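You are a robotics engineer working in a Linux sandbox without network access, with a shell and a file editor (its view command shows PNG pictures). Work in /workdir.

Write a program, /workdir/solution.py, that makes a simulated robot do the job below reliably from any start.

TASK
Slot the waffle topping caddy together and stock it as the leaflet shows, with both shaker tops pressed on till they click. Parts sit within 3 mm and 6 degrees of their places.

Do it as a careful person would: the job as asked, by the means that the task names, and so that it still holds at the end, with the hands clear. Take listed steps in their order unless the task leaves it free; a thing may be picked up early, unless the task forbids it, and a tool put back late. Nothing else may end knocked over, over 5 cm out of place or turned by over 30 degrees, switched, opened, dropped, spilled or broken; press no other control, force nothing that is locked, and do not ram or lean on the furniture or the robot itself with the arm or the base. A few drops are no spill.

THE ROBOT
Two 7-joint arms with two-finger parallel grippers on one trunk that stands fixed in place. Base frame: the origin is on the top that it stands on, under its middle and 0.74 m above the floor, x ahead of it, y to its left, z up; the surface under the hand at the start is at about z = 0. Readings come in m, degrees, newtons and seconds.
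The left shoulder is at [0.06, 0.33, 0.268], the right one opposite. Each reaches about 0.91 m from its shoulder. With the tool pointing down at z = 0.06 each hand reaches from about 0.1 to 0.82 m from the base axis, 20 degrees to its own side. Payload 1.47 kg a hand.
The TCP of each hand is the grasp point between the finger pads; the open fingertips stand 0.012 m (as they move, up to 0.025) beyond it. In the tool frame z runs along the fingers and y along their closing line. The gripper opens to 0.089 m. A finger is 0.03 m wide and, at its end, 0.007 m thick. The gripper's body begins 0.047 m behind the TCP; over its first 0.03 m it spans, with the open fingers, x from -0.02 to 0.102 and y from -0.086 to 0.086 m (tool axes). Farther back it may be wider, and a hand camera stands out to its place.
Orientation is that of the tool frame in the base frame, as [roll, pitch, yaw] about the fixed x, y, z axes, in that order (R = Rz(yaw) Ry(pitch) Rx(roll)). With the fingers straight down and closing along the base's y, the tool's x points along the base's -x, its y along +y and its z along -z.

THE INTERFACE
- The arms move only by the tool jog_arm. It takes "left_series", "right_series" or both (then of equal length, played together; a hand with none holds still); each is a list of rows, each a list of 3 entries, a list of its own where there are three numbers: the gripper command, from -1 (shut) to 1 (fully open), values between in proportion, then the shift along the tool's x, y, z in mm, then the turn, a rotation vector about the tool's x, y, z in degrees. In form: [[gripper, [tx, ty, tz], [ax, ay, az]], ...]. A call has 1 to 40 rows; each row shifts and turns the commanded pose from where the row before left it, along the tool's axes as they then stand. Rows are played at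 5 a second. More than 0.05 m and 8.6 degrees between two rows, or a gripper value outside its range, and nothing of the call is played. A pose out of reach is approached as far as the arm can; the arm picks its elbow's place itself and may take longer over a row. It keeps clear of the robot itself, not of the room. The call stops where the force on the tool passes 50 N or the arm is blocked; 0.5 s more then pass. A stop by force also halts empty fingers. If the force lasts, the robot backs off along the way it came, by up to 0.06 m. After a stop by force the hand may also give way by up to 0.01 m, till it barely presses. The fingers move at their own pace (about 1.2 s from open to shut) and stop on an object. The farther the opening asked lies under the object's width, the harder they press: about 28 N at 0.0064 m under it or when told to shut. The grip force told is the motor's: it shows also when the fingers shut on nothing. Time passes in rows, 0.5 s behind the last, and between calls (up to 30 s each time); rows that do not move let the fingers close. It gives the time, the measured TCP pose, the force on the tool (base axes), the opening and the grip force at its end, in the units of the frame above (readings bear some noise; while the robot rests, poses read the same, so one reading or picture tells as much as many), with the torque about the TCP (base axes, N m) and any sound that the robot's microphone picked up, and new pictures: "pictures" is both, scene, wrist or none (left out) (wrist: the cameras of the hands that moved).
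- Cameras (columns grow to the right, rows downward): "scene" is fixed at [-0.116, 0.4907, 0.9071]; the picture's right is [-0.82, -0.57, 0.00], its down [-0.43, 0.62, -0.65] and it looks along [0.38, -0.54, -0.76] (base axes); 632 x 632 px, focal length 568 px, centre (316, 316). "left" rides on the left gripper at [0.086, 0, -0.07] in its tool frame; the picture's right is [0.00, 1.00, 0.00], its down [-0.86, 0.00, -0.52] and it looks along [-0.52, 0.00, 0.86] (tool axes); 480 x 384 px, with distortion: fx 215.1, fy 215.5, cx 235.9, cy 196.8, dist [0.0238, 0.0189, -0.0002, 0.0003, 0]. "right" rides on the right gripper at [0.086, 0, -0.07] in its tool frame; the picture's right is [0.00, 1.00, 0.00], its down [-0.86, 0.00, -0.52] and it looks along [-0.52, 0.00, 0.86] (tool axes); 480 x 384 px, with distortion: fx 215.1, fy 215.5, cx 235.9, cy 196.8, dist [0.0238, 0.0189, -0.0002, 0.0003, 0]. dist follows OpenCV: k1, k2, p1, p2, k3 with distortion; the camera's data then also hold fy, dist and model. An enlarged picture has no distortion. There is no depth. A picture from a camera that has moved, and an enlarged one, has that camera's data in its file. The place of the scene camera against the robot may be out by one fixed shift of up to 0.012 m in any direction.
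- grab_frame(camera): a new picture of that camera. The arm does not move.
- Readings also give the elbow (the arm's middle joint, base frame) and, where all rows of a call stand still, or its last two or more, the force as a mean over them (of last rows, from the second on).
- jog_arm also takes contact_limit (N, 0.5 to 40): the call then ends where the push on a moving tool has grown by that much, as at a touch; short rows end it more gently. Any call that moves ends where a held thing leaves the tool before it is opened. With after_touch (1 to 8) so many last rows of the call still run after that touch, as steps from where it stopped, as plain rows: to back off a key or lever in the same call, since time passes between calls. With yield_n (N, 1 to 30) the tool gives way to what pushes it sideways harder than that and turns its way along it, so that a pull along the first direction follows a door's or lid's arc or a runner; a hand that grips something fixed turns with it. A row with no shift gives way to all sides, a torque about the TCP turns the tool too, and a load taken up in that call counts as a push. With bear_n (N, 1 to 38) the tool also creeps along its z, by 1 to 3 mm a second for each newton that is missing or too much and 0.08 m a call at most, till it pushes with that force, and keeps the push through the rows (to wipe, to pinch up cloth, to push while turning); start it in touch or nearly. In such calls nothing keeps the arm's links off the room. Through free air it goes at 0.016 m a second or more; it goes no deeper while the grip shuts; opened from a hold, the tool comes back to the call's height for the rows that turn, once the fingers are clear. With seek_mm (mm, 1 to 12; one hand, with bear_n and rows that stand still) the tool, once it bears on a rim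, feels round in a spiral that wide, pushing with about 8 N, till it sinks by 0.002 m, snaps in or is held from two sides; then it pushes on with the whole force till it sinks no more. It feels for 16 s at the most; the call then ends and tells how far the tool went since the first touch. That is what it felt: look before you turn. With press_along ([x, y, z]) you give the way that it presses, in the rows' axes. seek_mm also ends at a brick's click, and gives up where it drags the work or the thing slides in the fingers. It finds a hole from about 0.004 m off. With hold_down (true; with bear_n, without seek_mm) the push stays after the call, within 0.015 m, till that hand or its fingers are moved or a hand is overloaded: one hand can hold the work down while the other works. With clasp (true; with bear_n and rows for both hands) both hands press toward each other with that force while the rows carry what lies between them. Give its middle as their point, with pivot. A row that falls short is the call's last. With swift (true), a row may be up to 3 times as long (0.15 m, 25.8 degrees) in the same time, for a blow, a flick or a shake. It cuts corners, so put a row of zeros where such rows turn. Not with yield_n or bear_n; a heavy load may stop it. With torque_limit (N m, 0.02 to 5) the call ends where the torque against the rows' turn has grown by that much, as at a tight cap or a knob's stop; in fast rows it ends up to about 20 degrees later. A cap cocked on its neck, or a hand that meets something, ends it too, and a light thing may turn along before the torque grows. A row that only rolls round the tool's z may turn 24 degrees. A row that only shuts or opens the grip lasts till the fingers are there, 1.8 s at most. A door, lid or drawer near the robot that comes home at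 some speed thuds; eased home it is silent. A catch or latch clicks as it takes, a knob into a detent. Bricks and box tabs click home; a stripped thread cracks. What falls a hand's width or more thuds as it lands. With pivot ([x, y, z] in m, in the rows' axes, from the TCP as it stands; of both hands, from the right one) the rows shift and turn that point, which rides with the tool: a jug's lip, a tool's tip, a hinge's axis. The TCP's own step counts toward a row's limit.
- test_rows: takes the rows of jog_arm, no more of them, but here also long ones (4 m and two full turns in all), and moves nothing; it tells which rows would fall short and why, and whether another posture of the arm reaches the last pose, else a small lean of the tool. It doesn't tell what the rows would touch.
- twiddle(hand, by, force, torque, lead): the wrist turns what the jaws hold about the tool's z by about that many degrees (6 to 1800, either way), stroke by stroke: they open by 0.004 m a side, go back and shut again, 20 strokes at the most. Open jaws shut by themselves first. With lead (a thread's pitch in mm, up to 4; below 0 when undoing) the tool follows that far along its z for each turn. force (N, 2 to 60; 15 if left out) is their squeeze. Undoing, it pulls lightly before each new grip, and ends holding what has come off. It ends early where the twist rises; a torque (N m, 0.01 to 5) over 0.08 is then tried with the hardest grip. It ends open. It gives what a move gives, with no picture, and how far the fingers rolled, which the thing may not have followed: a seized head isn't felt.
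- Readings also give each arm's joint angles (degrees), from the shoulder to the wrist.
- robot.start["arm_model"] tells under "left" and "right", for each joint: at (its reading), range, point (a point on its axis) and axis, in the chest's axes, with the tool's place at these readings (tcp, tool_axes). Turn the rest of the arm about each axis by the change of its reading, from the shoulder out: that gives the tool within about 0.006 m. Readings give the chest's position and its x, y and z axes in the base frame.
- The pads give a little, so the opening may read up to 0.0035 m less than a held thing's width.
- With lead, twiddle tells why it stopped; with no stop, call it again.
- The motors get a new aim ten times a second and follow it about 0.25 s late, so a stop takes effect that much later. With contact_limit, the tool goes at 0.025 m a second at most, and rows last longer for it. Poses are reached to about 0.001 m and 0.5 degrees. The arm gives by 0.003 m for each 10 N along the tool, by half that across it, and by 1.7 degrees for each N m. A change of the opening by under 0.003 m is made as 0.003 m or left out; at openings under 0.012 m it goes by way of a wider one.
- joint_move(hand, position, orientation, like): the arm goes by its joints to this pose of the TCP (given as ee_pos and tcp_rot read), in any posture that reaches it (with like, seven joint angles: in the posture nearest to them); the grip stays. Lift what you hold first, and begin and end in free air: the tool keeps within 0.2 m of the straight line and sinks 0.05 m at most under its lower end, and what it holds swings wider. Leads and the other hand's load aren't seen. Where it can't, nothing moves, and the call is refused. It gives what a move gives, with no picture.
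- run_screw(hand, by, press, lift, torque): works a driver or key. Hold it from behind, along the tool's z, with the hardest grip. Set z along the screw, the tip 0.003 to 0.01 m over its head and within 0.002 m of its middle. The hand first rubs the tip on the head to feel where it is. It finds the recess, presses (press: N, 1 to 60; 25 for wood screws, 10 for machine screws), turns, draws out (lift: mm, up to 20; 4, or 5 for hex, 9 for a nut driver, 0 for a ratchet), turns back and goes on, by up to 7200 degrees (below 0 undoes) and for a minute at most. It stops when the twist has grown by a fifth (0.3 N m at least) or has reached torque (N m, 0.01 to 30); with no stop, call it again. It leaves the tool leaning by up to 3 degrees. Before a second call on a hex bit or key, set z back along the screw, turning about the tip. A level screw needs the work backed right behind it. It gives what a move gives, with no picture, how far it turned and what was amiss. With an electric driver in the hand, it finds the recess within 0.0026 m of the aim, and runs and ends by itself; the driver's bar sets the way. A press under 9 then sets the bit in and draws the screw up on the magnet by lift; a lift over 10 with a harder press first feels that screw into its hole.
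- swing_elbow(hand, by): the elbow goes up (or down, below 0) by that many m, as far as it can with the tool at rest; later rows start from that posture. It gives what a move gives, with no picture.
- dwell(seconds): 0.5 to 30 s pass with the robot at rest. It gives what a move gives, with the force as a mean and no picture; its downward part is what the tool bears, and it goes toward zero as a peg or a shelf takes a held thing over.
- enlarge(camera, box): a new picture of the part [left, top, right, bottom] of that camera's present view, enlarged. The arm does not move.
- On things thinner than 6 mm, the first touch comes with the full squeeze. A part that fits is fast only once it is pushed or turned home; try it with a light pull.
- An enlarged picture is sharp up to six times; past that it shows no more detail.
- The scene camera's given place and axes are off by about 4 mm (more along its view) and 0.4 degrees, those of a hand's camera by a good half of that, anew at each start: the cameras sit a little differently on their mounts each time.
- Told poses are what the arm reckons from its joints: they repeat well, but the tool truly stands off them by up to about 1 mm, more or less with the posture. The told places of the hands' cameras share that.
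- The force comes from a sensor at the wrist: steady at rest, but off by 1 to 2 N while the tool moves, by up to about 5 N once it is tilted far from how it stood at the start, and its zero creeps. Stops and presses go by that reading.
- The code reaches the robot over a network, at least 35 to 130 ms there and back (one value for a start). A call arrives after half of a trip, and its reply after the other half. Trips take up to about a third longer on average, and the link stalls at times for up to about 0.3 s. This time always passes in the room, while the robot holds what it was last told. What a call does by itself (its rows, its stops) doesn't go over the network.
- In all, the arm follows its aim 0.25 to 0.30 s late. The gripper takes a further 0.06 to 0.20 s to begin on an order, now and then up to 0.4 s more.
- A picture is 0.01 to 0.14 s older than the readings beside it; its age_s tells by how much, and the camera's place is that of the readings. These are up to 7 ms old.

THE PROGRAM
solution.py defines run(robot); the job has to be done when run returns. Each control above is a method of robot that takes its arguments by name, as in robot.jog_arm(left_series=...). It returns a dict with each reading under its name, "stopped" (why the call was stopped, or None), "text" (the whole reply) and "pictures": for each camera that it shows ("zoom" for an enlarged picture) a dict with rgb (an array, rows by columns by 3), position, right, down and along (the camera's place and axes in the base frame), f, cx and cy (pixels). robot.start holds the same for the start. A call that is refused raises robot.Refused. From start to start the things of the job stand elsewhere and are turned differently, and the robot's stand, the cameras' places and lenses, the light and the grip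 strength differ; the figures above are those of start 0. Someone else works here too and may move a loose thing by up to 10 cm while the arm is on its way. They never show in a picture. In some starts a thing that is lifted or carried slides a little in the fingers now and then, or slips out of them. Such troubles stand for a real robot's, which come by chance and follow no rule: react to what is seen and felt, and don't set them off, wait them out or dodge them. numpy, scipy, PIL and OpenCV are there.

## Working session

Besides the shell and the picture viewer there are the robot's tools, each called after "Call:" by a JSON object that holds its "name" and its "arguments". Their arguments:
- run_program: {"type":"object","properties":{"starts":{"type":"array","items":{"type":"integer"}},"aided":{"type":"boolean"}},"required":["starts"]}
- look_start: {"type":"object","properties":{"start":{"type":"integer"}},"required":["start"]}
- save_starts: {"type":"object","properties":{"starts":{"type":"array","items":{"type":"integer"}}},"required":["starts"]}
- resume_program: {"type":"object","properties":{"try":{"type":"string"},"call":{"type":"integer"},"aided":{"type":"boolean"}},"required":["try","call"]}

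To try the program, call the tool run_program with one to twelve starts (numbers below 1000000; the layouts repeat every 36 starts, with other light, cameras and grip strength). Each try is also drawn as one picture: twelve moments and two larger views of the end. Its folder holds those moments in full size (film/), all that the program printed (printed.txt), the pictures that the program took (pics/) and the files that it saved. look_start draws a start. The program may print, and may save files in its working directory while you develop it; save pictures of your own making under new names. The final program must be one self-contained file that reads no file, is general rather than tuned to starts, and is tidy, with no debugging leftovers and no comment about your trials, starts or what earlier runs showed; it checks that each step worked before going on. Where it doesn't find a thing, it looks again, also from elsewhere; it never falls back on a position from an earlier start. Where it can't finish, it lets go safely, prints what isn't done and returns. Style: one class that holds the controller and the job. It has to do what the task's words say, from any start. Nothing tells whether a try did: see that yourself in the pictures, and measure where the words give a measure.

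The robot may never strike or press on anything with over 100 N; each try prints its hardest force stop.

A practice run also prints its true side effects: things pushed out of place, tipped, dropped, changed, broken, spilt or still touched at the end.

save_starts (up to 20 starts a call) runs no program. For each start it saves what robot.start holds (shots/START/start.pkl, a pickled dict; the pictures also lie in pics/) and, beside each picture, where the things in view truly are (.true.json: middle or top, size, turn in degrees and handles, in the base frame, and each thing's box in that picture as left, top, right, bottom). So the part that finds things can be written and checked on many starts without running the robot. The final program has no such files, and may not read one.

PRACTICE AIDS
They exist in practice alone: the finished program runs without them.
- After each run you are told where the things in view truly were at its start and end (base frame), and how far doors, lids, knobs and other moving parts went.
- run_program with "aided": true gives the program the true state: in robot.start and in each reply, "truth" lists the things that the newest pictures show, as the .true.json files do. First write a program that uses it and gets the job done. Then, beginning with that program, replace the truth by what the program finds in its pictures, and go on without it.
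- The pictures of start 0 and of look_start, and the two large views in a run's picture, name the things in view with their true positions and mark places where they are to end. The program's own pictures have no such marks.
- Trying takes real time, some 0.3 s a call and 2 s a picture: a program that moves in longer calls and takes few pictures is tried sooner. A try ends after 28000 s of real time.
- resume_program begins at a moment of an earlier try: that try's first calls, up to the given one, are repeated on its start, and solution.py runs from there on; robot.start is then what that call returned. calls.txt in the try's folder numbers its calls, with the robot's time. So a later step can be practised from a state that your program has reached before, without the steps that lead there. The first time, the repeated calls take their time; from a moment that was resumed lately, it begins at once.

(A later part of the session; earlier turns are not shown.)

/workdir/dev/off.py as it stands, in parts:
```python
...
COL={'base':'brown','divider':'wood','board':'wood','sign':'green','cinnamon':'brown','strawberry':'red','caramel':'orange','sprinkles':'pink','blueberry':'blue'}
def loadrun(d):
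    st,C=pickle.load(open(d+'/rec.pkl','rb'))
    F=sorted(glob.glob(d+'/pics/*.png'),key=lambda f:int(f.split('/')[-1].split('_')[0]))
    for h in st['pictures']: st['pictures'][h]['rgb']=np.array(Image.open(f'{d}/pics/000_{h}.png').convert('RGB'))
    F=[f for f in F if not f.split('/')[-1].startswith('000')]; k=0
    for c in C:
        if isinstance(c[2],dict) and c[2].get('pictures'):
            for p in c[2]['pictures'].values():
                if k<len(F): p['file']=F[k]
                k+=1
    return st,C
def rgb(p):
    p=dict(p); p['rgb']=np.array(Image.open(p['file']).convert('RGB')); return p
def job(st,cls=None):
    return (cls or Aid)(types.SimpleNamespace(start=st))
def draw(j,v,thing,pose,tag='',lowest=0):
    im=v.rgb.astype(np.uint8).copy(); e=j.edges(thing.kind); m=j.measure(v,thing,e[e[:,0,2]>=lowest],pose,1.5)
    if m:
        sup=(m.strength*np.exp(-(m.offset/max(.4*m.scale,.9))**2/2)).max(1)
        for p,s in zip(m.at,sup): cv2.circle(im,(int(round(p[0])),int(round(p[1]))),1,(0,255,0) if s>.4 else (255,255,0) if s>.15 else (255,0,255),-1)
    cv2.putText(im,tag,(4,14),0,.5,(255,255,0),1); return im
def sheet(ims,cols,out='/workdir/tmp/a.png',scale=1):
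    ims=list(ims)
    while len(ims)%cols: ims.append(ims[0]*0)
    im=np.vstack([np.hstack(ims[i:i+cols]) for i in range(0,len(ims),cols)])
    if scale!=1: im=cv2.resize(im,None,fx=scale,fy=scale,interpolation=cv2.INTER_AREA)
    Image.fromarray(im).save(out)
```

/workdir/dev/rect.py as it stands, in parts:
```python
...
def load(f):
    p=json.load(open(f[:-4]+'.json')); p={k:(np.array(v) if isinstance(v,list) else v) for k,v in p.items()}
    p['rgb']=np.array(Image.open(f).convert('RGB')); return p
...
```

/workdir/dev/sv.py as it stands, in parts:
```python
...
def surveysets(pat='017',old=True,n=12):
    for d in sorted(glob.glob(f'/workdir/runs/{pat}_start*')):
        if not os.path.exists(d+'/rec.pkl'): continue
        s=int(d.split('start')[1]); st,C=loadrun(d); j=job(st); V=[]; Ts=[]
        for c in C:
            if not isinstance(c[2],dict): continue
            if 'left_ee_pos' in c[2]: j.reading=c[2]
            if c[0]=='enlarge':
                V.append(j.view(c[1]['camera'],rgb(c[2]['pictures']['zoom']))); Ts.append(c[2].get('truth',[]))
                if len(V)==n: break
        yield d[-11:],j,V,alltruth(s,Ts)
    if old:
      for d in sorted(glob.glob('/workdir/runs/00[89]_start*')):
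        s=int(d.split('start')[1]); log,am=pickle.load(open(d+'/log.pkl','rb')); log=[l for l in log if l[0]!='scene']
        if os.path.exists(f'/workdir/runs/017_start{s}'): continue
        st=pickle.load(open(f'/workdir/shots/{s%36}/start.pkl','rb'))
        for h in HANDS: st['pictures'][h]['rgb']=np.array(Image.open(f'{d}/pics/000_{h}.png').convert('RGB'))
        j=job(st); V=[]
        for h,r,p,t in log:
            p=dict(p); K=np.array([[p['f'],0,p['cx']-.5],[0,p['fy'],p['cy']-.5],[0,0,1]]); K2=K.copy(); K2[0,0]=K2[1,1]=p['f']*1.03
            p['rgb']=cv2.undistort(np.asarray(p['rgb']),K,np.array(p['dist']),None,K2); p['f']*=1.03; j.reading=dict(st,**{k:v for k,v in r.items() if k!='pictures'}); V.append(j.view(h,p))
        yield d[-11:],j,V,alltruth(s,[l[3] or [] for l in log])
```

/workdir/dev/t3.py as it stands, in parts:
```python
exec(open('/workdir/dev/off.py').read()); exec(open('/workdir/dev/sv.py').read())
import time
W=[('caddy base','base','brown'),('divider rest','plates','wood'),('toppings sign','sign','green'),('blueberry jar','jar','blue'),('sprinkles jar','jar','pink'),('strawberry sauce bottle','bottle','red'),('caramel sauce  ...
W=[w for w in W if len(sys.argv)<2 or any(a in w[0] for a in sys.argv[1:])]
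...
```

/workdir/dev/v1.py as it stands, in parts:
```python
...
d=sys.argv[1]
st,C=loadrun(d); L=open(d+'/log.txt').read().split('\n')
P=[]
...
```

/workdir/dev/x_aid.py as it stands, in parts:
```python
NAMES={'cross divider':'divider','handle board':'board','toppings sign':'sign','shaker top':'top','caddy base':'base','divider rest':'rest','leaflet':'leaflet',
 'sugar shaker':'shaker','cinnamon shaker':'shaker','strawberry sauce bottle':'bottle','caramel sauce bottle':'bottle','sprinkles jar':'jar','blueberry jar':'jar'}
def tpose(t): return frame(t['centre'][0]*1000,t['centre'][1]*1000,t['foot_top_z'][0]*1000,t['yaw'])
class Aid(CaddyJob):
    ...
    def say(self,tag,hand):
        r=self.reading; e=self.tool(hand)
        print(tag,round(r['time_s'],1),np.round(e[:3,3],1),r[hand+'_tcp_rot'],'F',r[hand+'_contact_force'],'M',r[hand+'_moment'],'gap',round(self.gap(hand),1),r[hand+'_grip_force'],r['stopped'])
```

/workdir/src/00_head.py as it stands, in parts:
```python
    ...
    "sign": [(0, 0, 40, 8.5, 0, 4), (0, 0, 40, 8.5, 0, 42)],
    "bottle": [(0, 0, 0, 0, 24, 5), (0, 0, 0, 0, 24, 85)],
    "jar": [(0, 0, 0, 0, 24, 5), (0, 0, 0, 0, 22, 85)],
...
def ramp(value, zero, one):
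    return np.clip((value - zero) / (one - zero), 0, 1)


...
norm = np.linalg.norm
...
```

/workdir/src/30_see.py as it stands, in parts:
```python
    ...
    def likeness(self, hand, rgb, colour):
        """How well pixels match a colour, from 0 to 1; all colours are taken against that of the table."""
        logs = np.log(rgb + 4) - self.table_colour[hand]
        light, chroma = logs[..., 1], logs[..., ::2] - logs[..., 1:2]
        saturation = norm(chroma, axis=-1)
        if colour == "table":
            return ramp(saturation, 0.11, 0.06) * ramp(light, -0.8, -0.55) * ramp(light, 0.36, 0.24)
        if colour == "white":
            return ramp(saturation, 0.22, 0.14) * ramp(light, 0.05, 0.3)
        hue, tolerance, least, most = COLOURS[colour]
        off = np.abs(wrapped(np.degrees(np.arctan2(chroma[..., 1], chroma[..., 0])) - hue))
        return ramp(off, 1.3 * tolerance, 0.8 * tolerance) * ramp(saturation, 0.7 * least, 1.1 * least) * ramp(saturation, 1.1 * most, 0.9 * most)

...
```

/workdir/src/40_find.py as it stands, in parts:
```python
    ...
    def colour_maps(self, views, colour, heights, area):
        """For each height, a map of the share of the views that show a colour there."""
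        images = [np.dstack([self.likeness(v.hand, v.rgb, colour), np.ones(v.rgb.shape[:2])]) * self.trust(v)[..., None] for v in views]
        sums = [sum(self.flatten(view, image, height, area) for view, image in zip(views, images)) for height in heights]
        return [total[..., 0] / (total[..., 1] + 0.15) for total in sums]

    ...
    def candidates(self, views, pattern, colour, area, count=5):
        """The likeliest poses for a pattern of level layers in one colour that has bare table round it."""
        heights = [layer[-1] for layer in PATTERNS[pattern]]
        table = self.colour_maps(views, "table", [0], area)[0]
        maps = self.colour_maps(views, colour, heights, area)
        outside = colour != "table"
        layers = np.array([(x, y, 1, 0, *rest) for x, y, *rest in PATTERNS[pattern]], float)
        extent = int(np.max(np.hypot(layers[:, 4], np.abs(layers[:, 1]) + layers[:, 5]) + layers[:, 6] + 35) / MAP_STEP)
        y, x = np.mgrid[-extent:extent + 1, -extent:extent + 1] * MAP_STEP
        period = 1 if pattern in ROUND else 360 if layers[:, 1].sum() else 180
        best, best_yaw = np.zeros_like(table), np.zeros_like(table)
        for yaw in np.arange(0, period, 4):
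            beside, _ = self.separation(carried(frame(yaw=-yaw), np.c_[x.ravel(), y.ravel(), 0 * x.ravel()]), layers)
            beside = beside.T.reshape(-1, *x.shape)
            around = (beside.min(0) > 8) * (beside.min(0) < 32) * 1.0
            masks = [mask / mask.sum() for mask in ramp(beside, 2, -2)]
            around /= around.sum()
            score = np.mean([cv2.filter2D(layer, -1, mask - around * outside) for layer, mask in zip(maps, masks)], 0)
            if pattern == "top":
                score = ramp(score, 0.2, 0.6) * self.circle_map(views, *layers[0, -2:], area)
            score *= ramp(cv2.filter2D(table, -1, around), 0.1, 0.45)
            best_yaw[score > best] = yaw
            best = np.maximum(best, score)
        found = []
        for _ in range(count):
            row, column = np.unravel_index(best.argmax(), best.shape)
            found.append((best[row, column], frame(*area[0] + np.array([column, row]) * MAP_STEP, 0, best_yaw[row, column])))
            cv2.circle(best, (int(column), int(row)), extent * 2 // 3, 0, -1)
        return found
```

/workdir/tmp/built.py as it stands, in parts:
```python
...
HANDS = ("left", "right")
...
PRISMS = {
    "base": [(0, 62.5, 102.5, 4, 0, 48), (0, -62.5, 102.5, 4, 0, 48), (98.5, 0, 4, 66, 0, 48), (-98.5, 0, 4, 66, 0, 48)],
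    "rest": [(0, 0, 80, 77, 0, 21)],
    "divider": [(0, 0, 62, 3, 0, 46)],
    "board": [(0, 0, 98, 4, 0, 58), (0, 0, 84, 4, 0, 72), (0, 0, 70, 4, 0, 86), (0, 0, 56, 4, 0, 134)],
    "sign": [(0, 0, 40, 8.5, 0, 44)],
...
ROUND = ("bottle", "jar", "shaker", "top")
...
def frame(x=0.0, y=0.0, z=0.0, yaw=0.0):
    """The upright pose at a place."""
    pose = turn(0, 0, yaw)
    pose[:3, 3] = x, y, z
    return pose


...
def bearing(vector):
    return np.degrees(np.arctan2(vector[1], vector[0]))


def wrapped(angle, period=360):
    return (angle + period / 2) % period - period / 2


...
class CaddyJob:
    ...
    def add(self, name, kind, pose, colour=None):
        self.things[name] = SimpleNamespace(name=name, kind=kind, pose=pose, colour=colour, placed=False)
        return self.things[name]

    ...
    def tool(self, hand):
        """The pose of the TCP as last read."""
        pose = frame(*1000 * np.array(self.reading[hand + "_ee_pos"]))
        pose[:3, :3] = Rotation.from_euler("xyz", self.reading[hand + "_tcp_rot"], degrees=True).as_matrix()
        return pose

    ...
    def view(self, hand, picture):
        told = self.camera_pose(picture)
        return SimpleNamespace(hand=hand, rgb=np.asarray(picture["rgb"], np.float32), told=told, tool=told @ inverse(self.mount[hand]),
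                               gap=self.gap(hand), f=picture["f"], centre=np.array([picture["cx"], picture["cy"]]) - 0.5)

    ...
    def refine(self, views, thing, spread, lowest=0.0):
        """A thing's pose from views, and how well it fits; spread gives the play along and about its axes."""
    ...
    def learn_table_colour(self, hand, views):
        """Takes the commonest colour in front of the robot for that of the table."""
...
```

```bash
cd /workdir; python - <<'EOF'
p='/workdir/src/00_head.py'; s=open(p).read()
s=s.replace('''"bottle": [(0, 0, 0, 0, 24, 5), (0, 0, 0, 0, 24, 85)],''','''"bottle": [(0, 0, 0, 0, 24, 5), (0, 0, 0, 0, 24, 85), (0, 0, 0, 0, 15, 110)],''')
open(p,'w').write(s)
p='/workdir/src/30_see.py'; s=open(p).read()
s=s.replace("return ramp(saturation, 0.22, 0.14) * ramp(light, 0.05, 0.3)","return ramp(norm(chroma - (0.035, -0.055), axis=-1), 0.11, 0.07) * ramp(light, 0.1, 0.32)")
open(p,'w').write(s)
p='/workdir/src/40_find.py'; s=open(p).read()
s=s.replace('''        outside = colour != "table"
''','''        if pattern == "bottle":
            maps[-1:] = self.colour_maps(views, "white", heights[-1:], area)
        outside = colour != "table"
''')
s=s.replace("score = np.mean([cv2.filter2D(layer, -1, mask - around * outside) for layer, mask in zip(maps, masks)], 0)",
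"shares = [cv2.filter2D(layer, -1, mask - around * outside) for layer, mask in zip(maps, masks)]\n            score = np.prod(np.maximum(shares, 0.02), 0) ** (1 / len(shares))")
open(p,'w').write(s)
EOF
python dev/t3.py | sed 's/cadd 0/base 0/'
```

```text
37 base 0.73/4/0 (0.21 cinn) divi 0.76/4/-1 (0.30 port) topp 0.72/2/1 (0.22 topp) blue 0.65/2 (0.14 port) spri 0.72/5 (0.06 spri) stra 0.51/4 (0.13 scra) cara 0.44/1 (0.07 stra) cinn 0.57/5 (0.33 cadd) suga 0.35/4 (0.40 leaf) shak 0.43/5,0.41/6 (0.44 port) leaf 0.24/16/4 (0.30 port) 9
39 base 0.73/5/0 (0.19 cadd) divi 0.67/6/-0 (0.19 shak) topp 0.74/4/2 (0.26 topp) blue 0.59/2 (0.08 blue) spri 0.67/4 (0.13 spri) stra 0.47/3 (0.13 scra) cara 0.39/5 (0.07 stra) cinn 0.59/4 (0.43 cadd) suga 0.67/4 (0.41 suga) shak 0.53/9,0.45/6 (0.33 cros) leaf 0.32/5/0 (0.29 cros) 10
42 base 0.72/4/1 (0.21 cinn) divi 0.77/0/2 (0.26 port) topp 0.79/2/0 (0.32 topp) blue 0.58/0 (0.13 port) spri 0.72/2 (0.12 spri) stra 0.53/2 (0.13 scra) cara 0.47/2 (0.07 stra) cinn 0.58/2 (0.35 cinn) suga 0.38/8 (0.49 spri) shak 0.50/4,0.49/2 (0.43 port) leaf 0.26/8/5 (0.28 port) 9
43 base 0.75/4/0 (0.19 cadd) divi 0.80/1/1 (0.21 cros) topp 0.66/4/2 (0.22 topp) blue 0.68/2 (0.13 port) spri 0.65/5 (0.13 spri) stra 0.47/1 (0.11 scra) cara 0.48/4 (0.07 stra) cinn 0.66/4 (0.34 stra) suga 0.53/5 (0.41 suga) shak 0.38/10,0.38/8 (0.42 thum) leaf 0.25/6/0 (0.30 thum) 9
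46 base 0.76/1/0 (0.19 cadd) divi 0.72/3/-0 (0.29 thum) topp 0.86/2/-1 (0.33 topp) blue 0.69/2 (0.09 port) spri 0.66/1 (0.07 cinn) stra 0.46/1 (0.14 scra) cara 0.46/1 (0.07 stra) cinn 0.62/1 (0.28 cadd) suga 0.45/0 (0.39 shak) shak 0.68/2,0.61/1 (0.41 cros) leaf 0.27/8/4 (0.22 hand) 9
51 base 0.76/3/-2 (0.19 spri) divi 0.65/5/-2 (0.18 topp) topp 0.66/5/0 (0.23 topp) blue 0.77/2 (0.08 blue) spri 0.76/2 (0.09 spri) stra 0.53/2 (0.11 scra) cara 0.46/4 (0.07 stra) cinn 0.62/1 (0.33 spri) suga 0.51/5 (0.44 cara) shak 0.49/11,0.48/6 (0.38 cros) leaf 0.29/6/-3 (0.37 scra) 9
58 base 0.79/2/-1 (0.20 cadd) divi 0.69/3/-1 (0.28 cros) topp 0.78/3/-1 (0.24 topp) blue 0.68/4 (0.07 blue) spri 0.69/4 (0.06 spri) stra 0.54/1 (0.12 scra) cara 0.45/2 (0.08 leaf) cinn 0.68/1 (0.34 cadd) suga 0.44/9 (0.43 blue) shak 0.54/4,0.50/7 (0.41 cros) leaf 0.31/7/3 (0.30 cros) 9
70 base 0.72/3/-2 (0.31 cere) divi 0.71/5/3 (0.24 thum) topp 0.71/1/-1 (0.21 topp) blue 0.67/4 (0.11 thum) spri 0.71/2 (0.08 leaf) stra 0.54/1 (0.13 scra) cara 0.48/1 (0.08 cere) cinn 0.70/2 (0.32 cadd) suga 0.43/1 (0.42 stra) shak 0.57/5,0.55/2 (0.48 thum) leaf 0.25/3/2 (0.21 cere) 9
53 base 0.74/1/-1 (0.20 cara) divi 0.75/2/0 (0.23 shak) topp 0.79/5/4 (0.26 topp) blue 0.69/1 (0.14 port) spri 0.70/2 (0.07 spri) stra 0.51/2 (0.10 scra) cara 0.46/1 (0.07 stra) cinn 0.54/0 (0.40 cadd) suga 0.25/9 (0.43 stra) shak 0.50/7,0.38/3 (0.38 thum) leaf 0.36/3/-1 (0.22 stra) 9
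38 base 0.79/3/-2 (0.20 cadd) divi 0.71/1/1 (0.24 cara) topp 0.81/2/2 (0.30 topp) blue 0.59/3 (0.12 blue) spri 0.78/2 (0.09 spri) stra 0.49/1 (0.12 scra) cara 0.51/1 (0.07 stra) cinn 0.65/2 (0.36 shak) suga 0.58/6 (0.48 shak) shak 0.47/10,0.46/7 (0.40 cros) leaf 0.33/9/-2 (0.19 cros) 9
40 base 0.76/1/-1 (0.19 cadd) divi 0.76/2/-2 (0.19 hand) topp 0.77/3/0 (0.25 topp) blue 0.62/2 (0.08 port) spri 0.63/2 (0.06 spri) stra 0.45/3 (0.13 scra) cara 0.38/3 (0.07 leaf) cinn 0.53/2 (0.37 cara) suga 0.50/3 (0.41 blue) shak 0.49/3,0.41/3 (0.47 cros) leaf 0.34/2/-1 (0.28 thum) 8
47 base 0.81/1/1 (0.20 suga) divi 0.70/5/1 (0.18 topp) topp 0.83/0/0 (0.36 topp) blue 0.59/2 (0.05 blue) spri 0.63/2 (0.08 spri) stra 0.51/1 (0.13 scra) cara 0.49/1 (0.07 stra) cinn 0.74/1 (0.27 suga) suga 0.59/3 (0.43 cara) shak 0.67/3,0.47/4 (0.33 thum) leaf 0.28/7/1 (0.25 cros) 9
57 base 0.78/5/-2 (0.20 cadd) divi 0.81/8/2 (0.21 cros) topp 0.82/3/0 (0.33 topp) blue 0.59/3 (0.13 port) spri 0.76/6 (0.06 spri) stra 0.55/4 (0.11 scra) cara 0.48/1 (0.07 stra) cinn 0.66/4 (0.38 cadd) suga 0.36/2 (0.42 stra) shak 0.53/5,0.52/5 (0.52 suga) leaf 0.31/13/2 (0.21 thum) 9
65 base 0.79/3/-1 (0.21 cadd) divi 0.70/2/-2 (0.18 stra) topp 0.77/4/-2 (0.27 topp) blue 0.58/2 (0.09 port) spri 0.71/1 (0.09 spri) stra 0.58/2 (0.11 scra) cara 0.47/2 (0.07 stra) cinn 0.64/2 (0.37 cadd) suga 0.53/4 (0.43 suga) shak 0.44/9,0.39/12 (0.40 thum) leaf 0.33/3/-1 (0.18 leaf) 9
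```

```bash
cd /workdir; cat > dev/t4.py <<'EOF'
exec(open('/workdir/dev/off.py').read())
rng=np.random.default_rng(0); R={}; IM={}
def colour(n): return next((c for k,c in list(COL.items())+[('sugar','white'),('top','table')] if k in n),None)
for d in sorted(glob.glob('/workdir/runs/017_start*')):
    st,C=loadrun(d); L=open(d+'/log.txt').read().split('\n'); j=job(st); V=[]
    for i,c in enumerate(C):
        if not isinstance(c[2],dict): continue
        if 'left_ee_pos' in c[2]: j.reading=c[2]
        if c[0]!='enlarge': continue
        h=c[1]['camera']
        if len(V)<12:
            V.append(j.view(h,rgb(c[2]['pictures']['zoom'])))
            if len(V)==12:
                for hh in HANDS: j.learn_table_colour(hh,[v for v in V if v.hand==hh])
            continue
        if not(i+1<len(C) and C[i+1][0]=='enlarge' and C[i+1][1]['box']==[0,0,480,384]) or (C[i-1][0]=='enlarge' and C[i+1][0]=='enlarge' and i+2<len(C) and C[i+2][0]=='enlarge'): continue
        v=j.view(h,rgb(c[2]['pictures']['zoom'])); T=[t for t in C[i+1][2]['truth'] if t['name'] in NAMES]
        j.things={}; held=j.reading[h+'_grip_force']>5; j.load={'left':None,'right':None}
        for k,t in enumerate(T): j.add(f"{t['name']} {k}",NAMES[t['name']],tpose(t),colour(t['name'].replace('toppings','')))
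        S=[t for t in j.things.values() if t.kind not in('rest','leaflet')]
        if not S: continue
        near=min(S,key=lambda t:norm(t.pose[:3,3]+(0,0,PRISMS[t.kind][-1][-1]*.7)-j.tool(h)[:3,3]) if t.kind!='base' else 999)
        if held:
            j.load[h]=near; S=[t for t in S if t.kind=='base']
            if not S: continue
            th=S[0]; key='base+'+near.kind
        else: th=near; key=th.name[:-2].strip()[:10]
        true=th.pose; rnd=th.kind in ROUND
        th.pose=true@frame(*rng.uniform(-5,5,2),0,0 if rnd else rng.uniform(-2,2))
        p,q=j.refine([v],th,(10,10,0,0,0,0 if rnd else 4))
        e=(p[:3,3]-true[:3,3])@j.tool(h)[:3,:3]
        R.setdefault(key,[]).append(f"{d[-2:]}{h[0]} {e[0]:.1f},{e[1]:.1f}"+('' if rnd else f",{wrapped(bearing(p[:,0])-bearing(true[:,0])):.1f}")+f" q{q:.2f}")
        IM.setdefault(key,[]).append((q,draw(j,v,th,p,f'{d[-2:]} {key} {q:.2f}')))
for k,r in R.items(): print(k,' | '.join(r[:9]))
sheet([cv2.resize(min(x,key=lambda a:a[0])[1],(480,384)) for x in IM.values()],4)
EOF
python dev/t4.py
```

```text
cross divi 37r -1.3,2.4,-0.1 q0.74 | 39l 6.6,0.7,0.6 q0.65 | 42r 1.5,-1.0,0.2 q0.78 | 43l -1.4,-1.0,-0.0 q0.75 | 46l 3.4,2.4,0.1 q0.77 | 51l -0.6,2.4,0.4 q0.76 | 70r 0.8,-1.0,0.5 q0.73
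base+divider 37r -2.5,0.5,0.3 q0.40 | 37r -2.1,1.7,0.3 q0.43 | 39l -4.1,0.1,0.6 q0.53 | 39l -3.3,1.0,0.4 q0.37 | 42r 0.6,-0.8,0.3 q0.51 | 42r 0.8,-0.5,0.1 q0.57 | 43l -7.3,-1.4,0.5 q0.32 | 43r -1.1,2.8,0.3 q0.51 | 46l 1.5,0.5,-0.1 q0.45
handle boa 37r -2.1,2.9,0.6 q0.48 | 37r -2.3,2.7,-0.2 q0.50 | 39l -2.0,0.6,0.4 q0.44 | 39l -2.2,1.0,0.5 q0.81 | 42r 1.7,-0.7,-0.2 q0.46 | 42r 1.9,-1.2,0.1 q0.83 | 43r -0.9,2.7,0.3 q0.39 | 43l -1.2,-1.2,-0.1 q0.82 | 46l 1.5,2.1,-0.2 q0.42
base+board 37r -1.2,3.7,-0.0 q0.72 | 39l -1.9,1.2,0.3 q0.60 | 42r 2.3,0.2,0.0 q0.80 | 43l -1.2,-1.1,0.5 q0.78 | 46l 1.4,2.0,-0.2 q0.69 | 51l 0.2,4.1,-0.1 q0.89 | 70r 1.1,-0.8,-0.1 q0.73
blueberry  37r -0.8,2.2 q0.31 | 39l -3.1,0.5 q0.29 | 42r 0.6,-0.3 q0.33 | 43r -2.0,1.1 q0.29 | 46r 1.1,1.0 q0.25 | 51l 1.7,3.3 q0.30 | 70r -0.2,-1.2 q0.30
base+jar 37r -1.6,1.7,0.2 q0.51 | 37r -0.5,2.0,0.1 q0.51 | 39l -1.7,2.2,0.3 q0.55 | 39r -2.7,4.1,0.0 q0.36 | 42r 1.4,-1.0,0.1 q0.81 | 42r -9.0,-0.5,0.1 q0.39 | 43r -0.9,3.1,0.0 q0.47 | 43r 0.3,2.1,0.2 q0.48 | 46r -0.8,-0.2,-0.1 q0.50
strawberry 37r -2.9,3.0 q0.29 | 39l -2.4,1.7 q0.24 | 42r 1.7,-0.3 q0.27 | 43r -2.7,2.5 q0.24 | 46r 0.9,1.6 q0.17 | 51l 0.4,3.3 q0.22 | 70r 0.3,-0.3 q0.27
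base+bottle 37r -2.3,2.8,0.6 q0.34 | 37r -1.5,2.3,0.1 q0.47 | 39l -1.8,0.9,0.4 q0.41 | 39r -2.5,2.0,0.5 q0.39 | 42r 1.6,-1.1,0.2 q0.48 | 42r 0.2,-0.3,0.8 q0.41 | 43r -1.2,2.0,0.2 q0.44 | 43r -1.6,2.9,0.9 q0.39 | 46r -0.8,1.8,-0.8 q0.47
caramel sa 37r -2.4,3.7 q0.25 | 39r -3.5,2.4 q0.20 | 42r 1.1,-0.8 q0.24 | 43r -0.4,1.1 q0.21 | 46r 0.6,1.3 q0.17 | 51l 0.5,3.4 q0.21 | 51l 4.1,2.4 q0.00 | 70r 0.5,-0.4 q0.22
sprinkles  37r -1.4,2.0 q0.34 | 39r -0.3,1.8 q0.25 | 42r 0.2,-0.5 q0.35 | 43r -1.7,1.7 q0.36 | 46r -0.1,1.4 q0.29 | 51l -0.2,3.9 q0.36 | 51l 0.0,3.4 q0.35
sugar shak 37r -0.3,2.9 q0.63 | 39r -3.4,2.6 q0.49 | 42r 0.1,-1.0 q0.63 | 43r -1.1,1.4 q0.57 | 46r -1.2,1.7 q0.51 | 51l -1.0,3.5 q0.64
base+shaker 37r -0.5,2.4,0.0 q0.51 | 37r -0.6,2.8,-0.1 q0.61 | 39r -2.6,1.1,0.2 q0.29 | 39r -3.2,2.0,0.1 q0.52 | 43r -10.6,1.7,-0.4 q0.34 | 43r 0.5,1.8,0.4 q0.45 | 46r -0.2,0.1,-0.7 q0.51 | 46r -0.2,1.0,-0.8 q0.29 | 51l -10.6,3.5,0.1 q0.32
cinnamon s 37r -2.2,3.1 q0.26 | 39r -2.7,1.9 q0.16 | 43r -2.3,2.3 q0.28 | 46r -0.1,1.1 q0.21 | 51l -0.5,3.5 q0.20
shaker top 37r 1.3,3.0 q0.48 | 39l -2.1,1.1 q0.42 | 39r -0.3,1.0 q0.22 | 43r 1.0,1.8 q0.48 | 43r 0.3,0.9 q0.51 | 46l 3.0,1.5 q0.36 | 46r 1.7,0.5 q0.34 | 51r -1.2,-2.0 q0.48 | 51r -1.6,-1.4 q0.48
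base+top 37r -8.9,2.2,-0.0 q0.48 | 39l -1.5,0.7,0.2 q0.44 | 39r -1.8,3.3,0.1 q0.43 | 43r 0.6,1.7,0.2 q0.59 | 43r 0.3,1.6,0.3 q0.76 | 46l 1.9,1.7,-0.3 q0.27 | 46r -0.8,1.3,-0.7 q0.73 | 51r 0.6,-0.1,-0.1 q0.46 | 51r -0.0,-2.1,-0.1 q0.53
toppings s 39r -1.4,2.3,-0.3 q0.35 | 43r -2.0,1.8,0.1 q0.54 | 46l 1.8,1.7,-0.1 q0.53 | 51l 0.6,3.8,0.3 q0.57
base+sign 39r -4.6,2.8,0.1 q0.51 | 43r -0.3,1.5,0.1 q0.78 | 46l 1.1,2.7,-0.1 q0.68 | 51l 4.0,3.3,-0.0 q0.63
```

View /workdir/tmp/a.png

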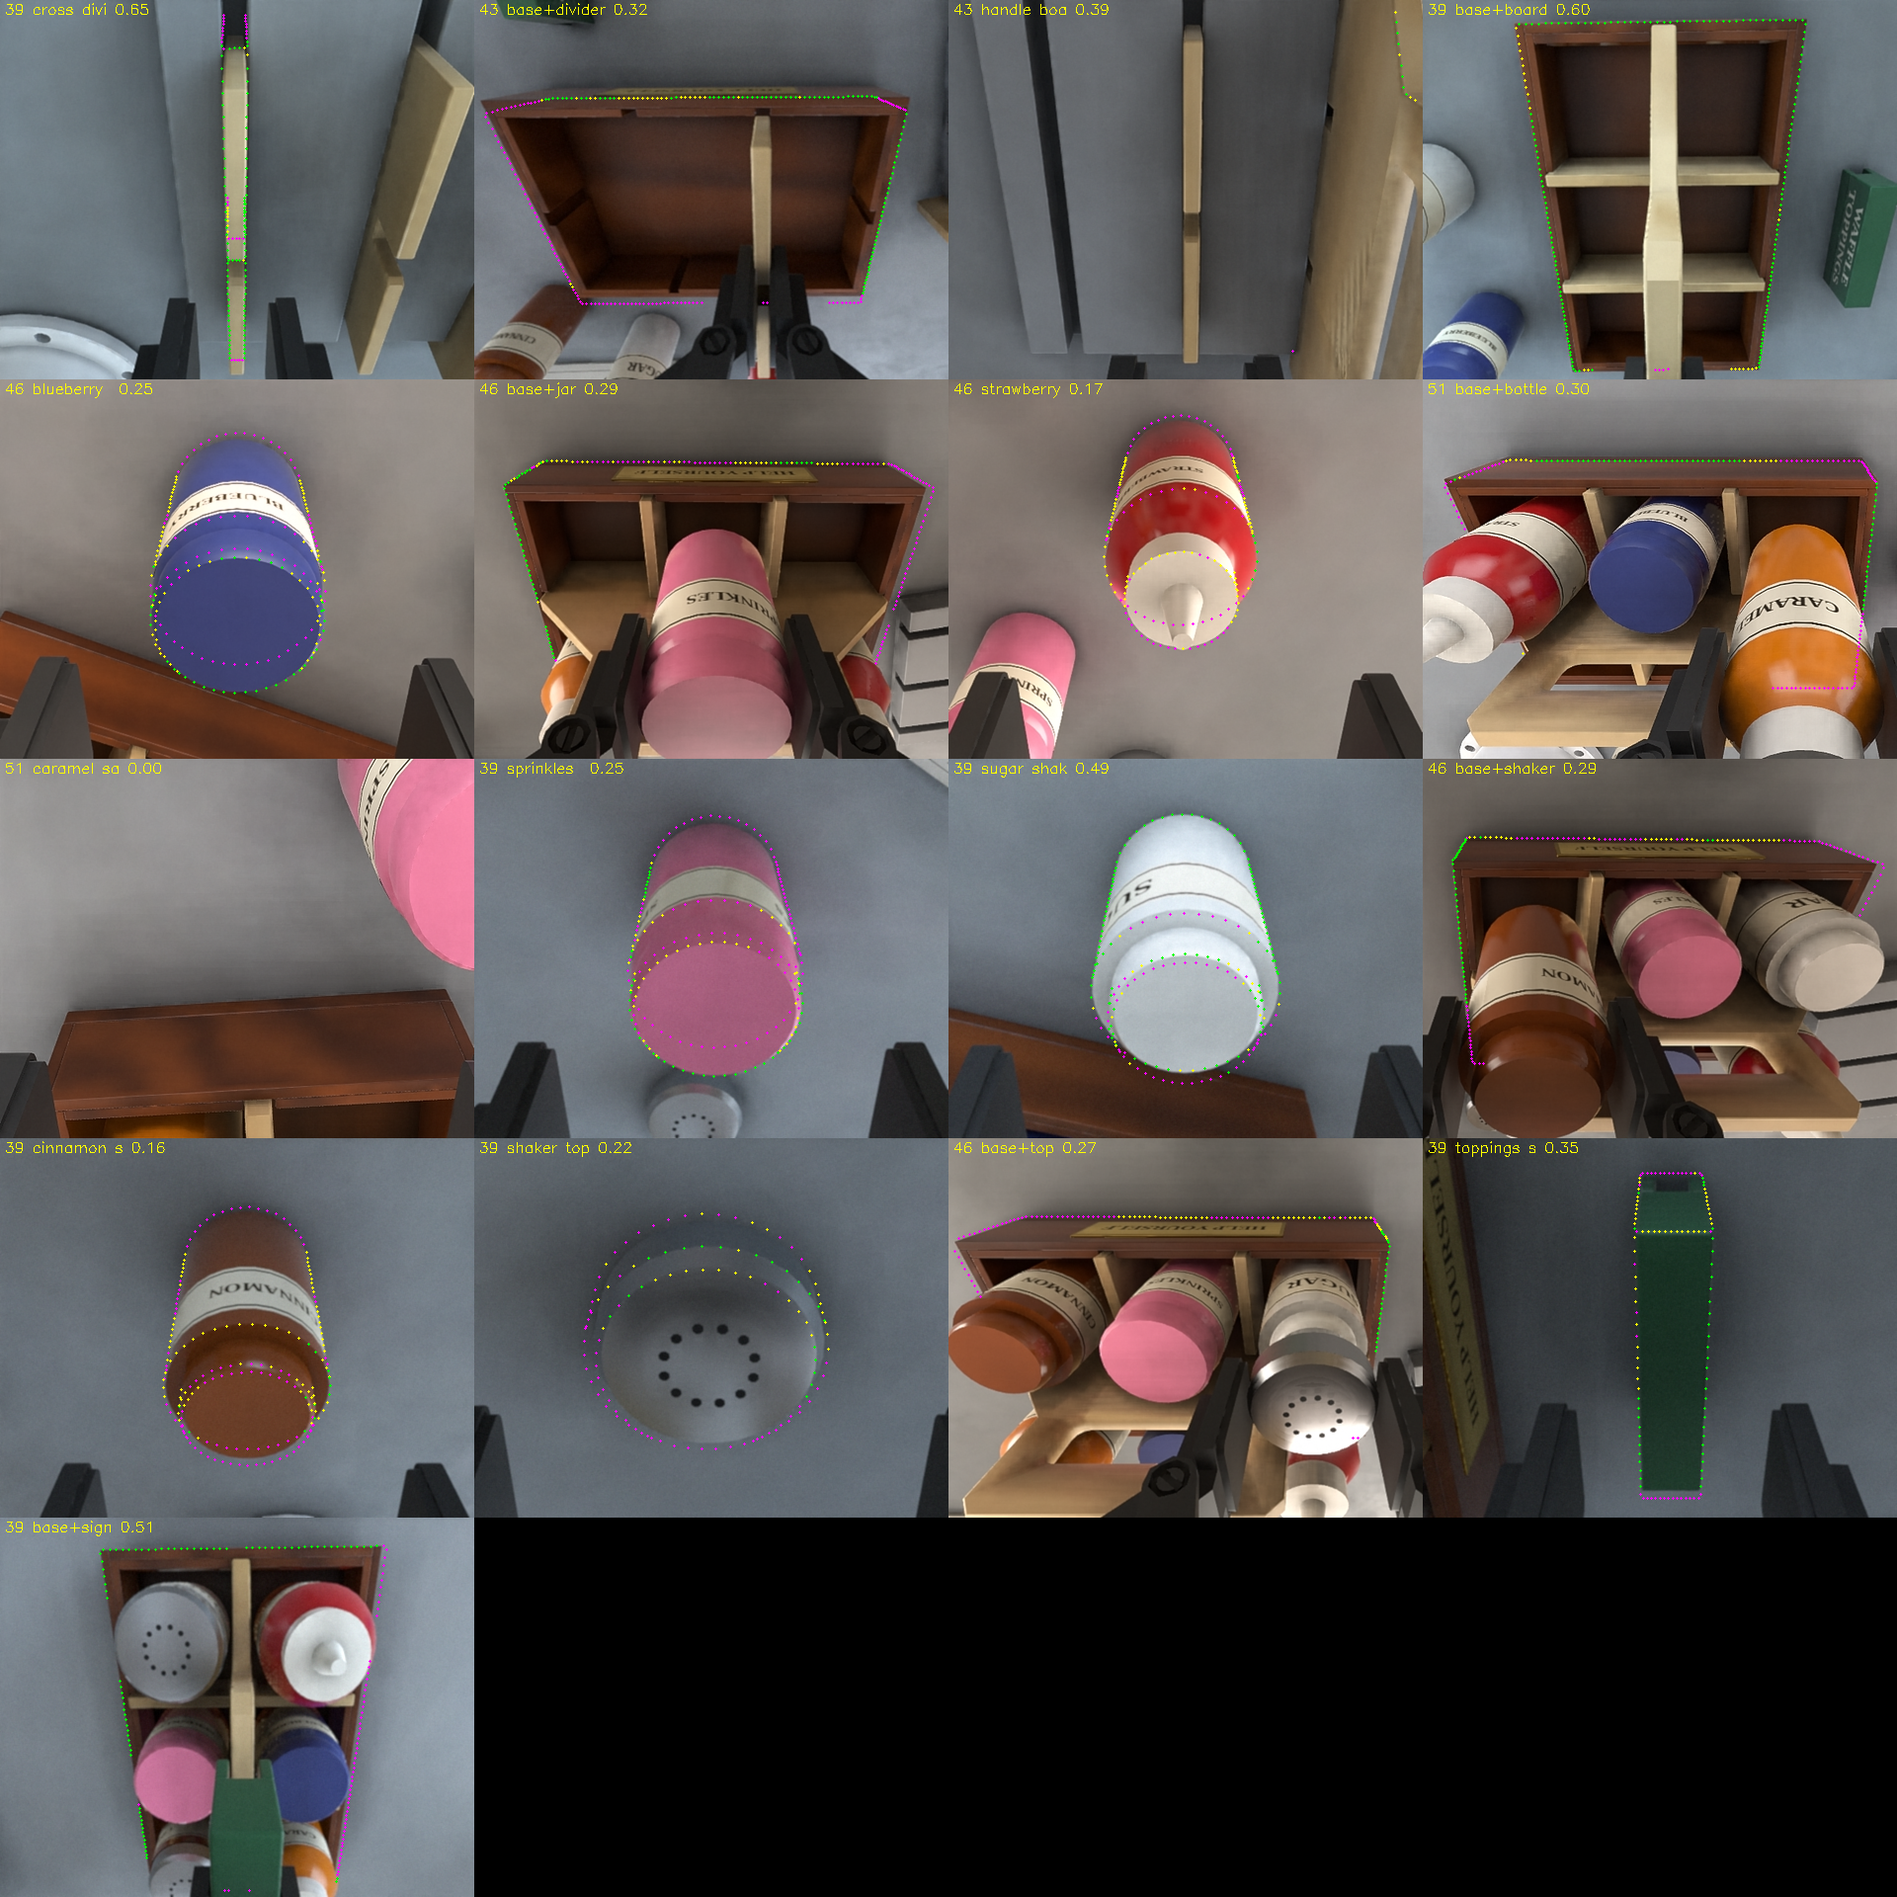

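```bash
cd /workdir; cat > dev/t5.py <<'EOF'
exec(open('/workdir/dev/off.py').read())
ims=[]
for d,ks in(('39',(16,30)),('46',(16,23)),('51',(16,23))):
    st,C=loadrun('/workdir/runs/017_start'+d); P=[c[2]['pictures']['zoom'] for c in C if c[0]=='enlarge']
    for k in ks:
        im=rgb(P[k])['rgb']; im=(255*(im/255)**.7).astype(np.uint8); ims.append(cv2.resize(im,(960,768),interpolation=cv2.INTER_CUBIC)[:600])
sheet(ims,2)
EOF
python dev/t5.py
```

```text
(no output)
```

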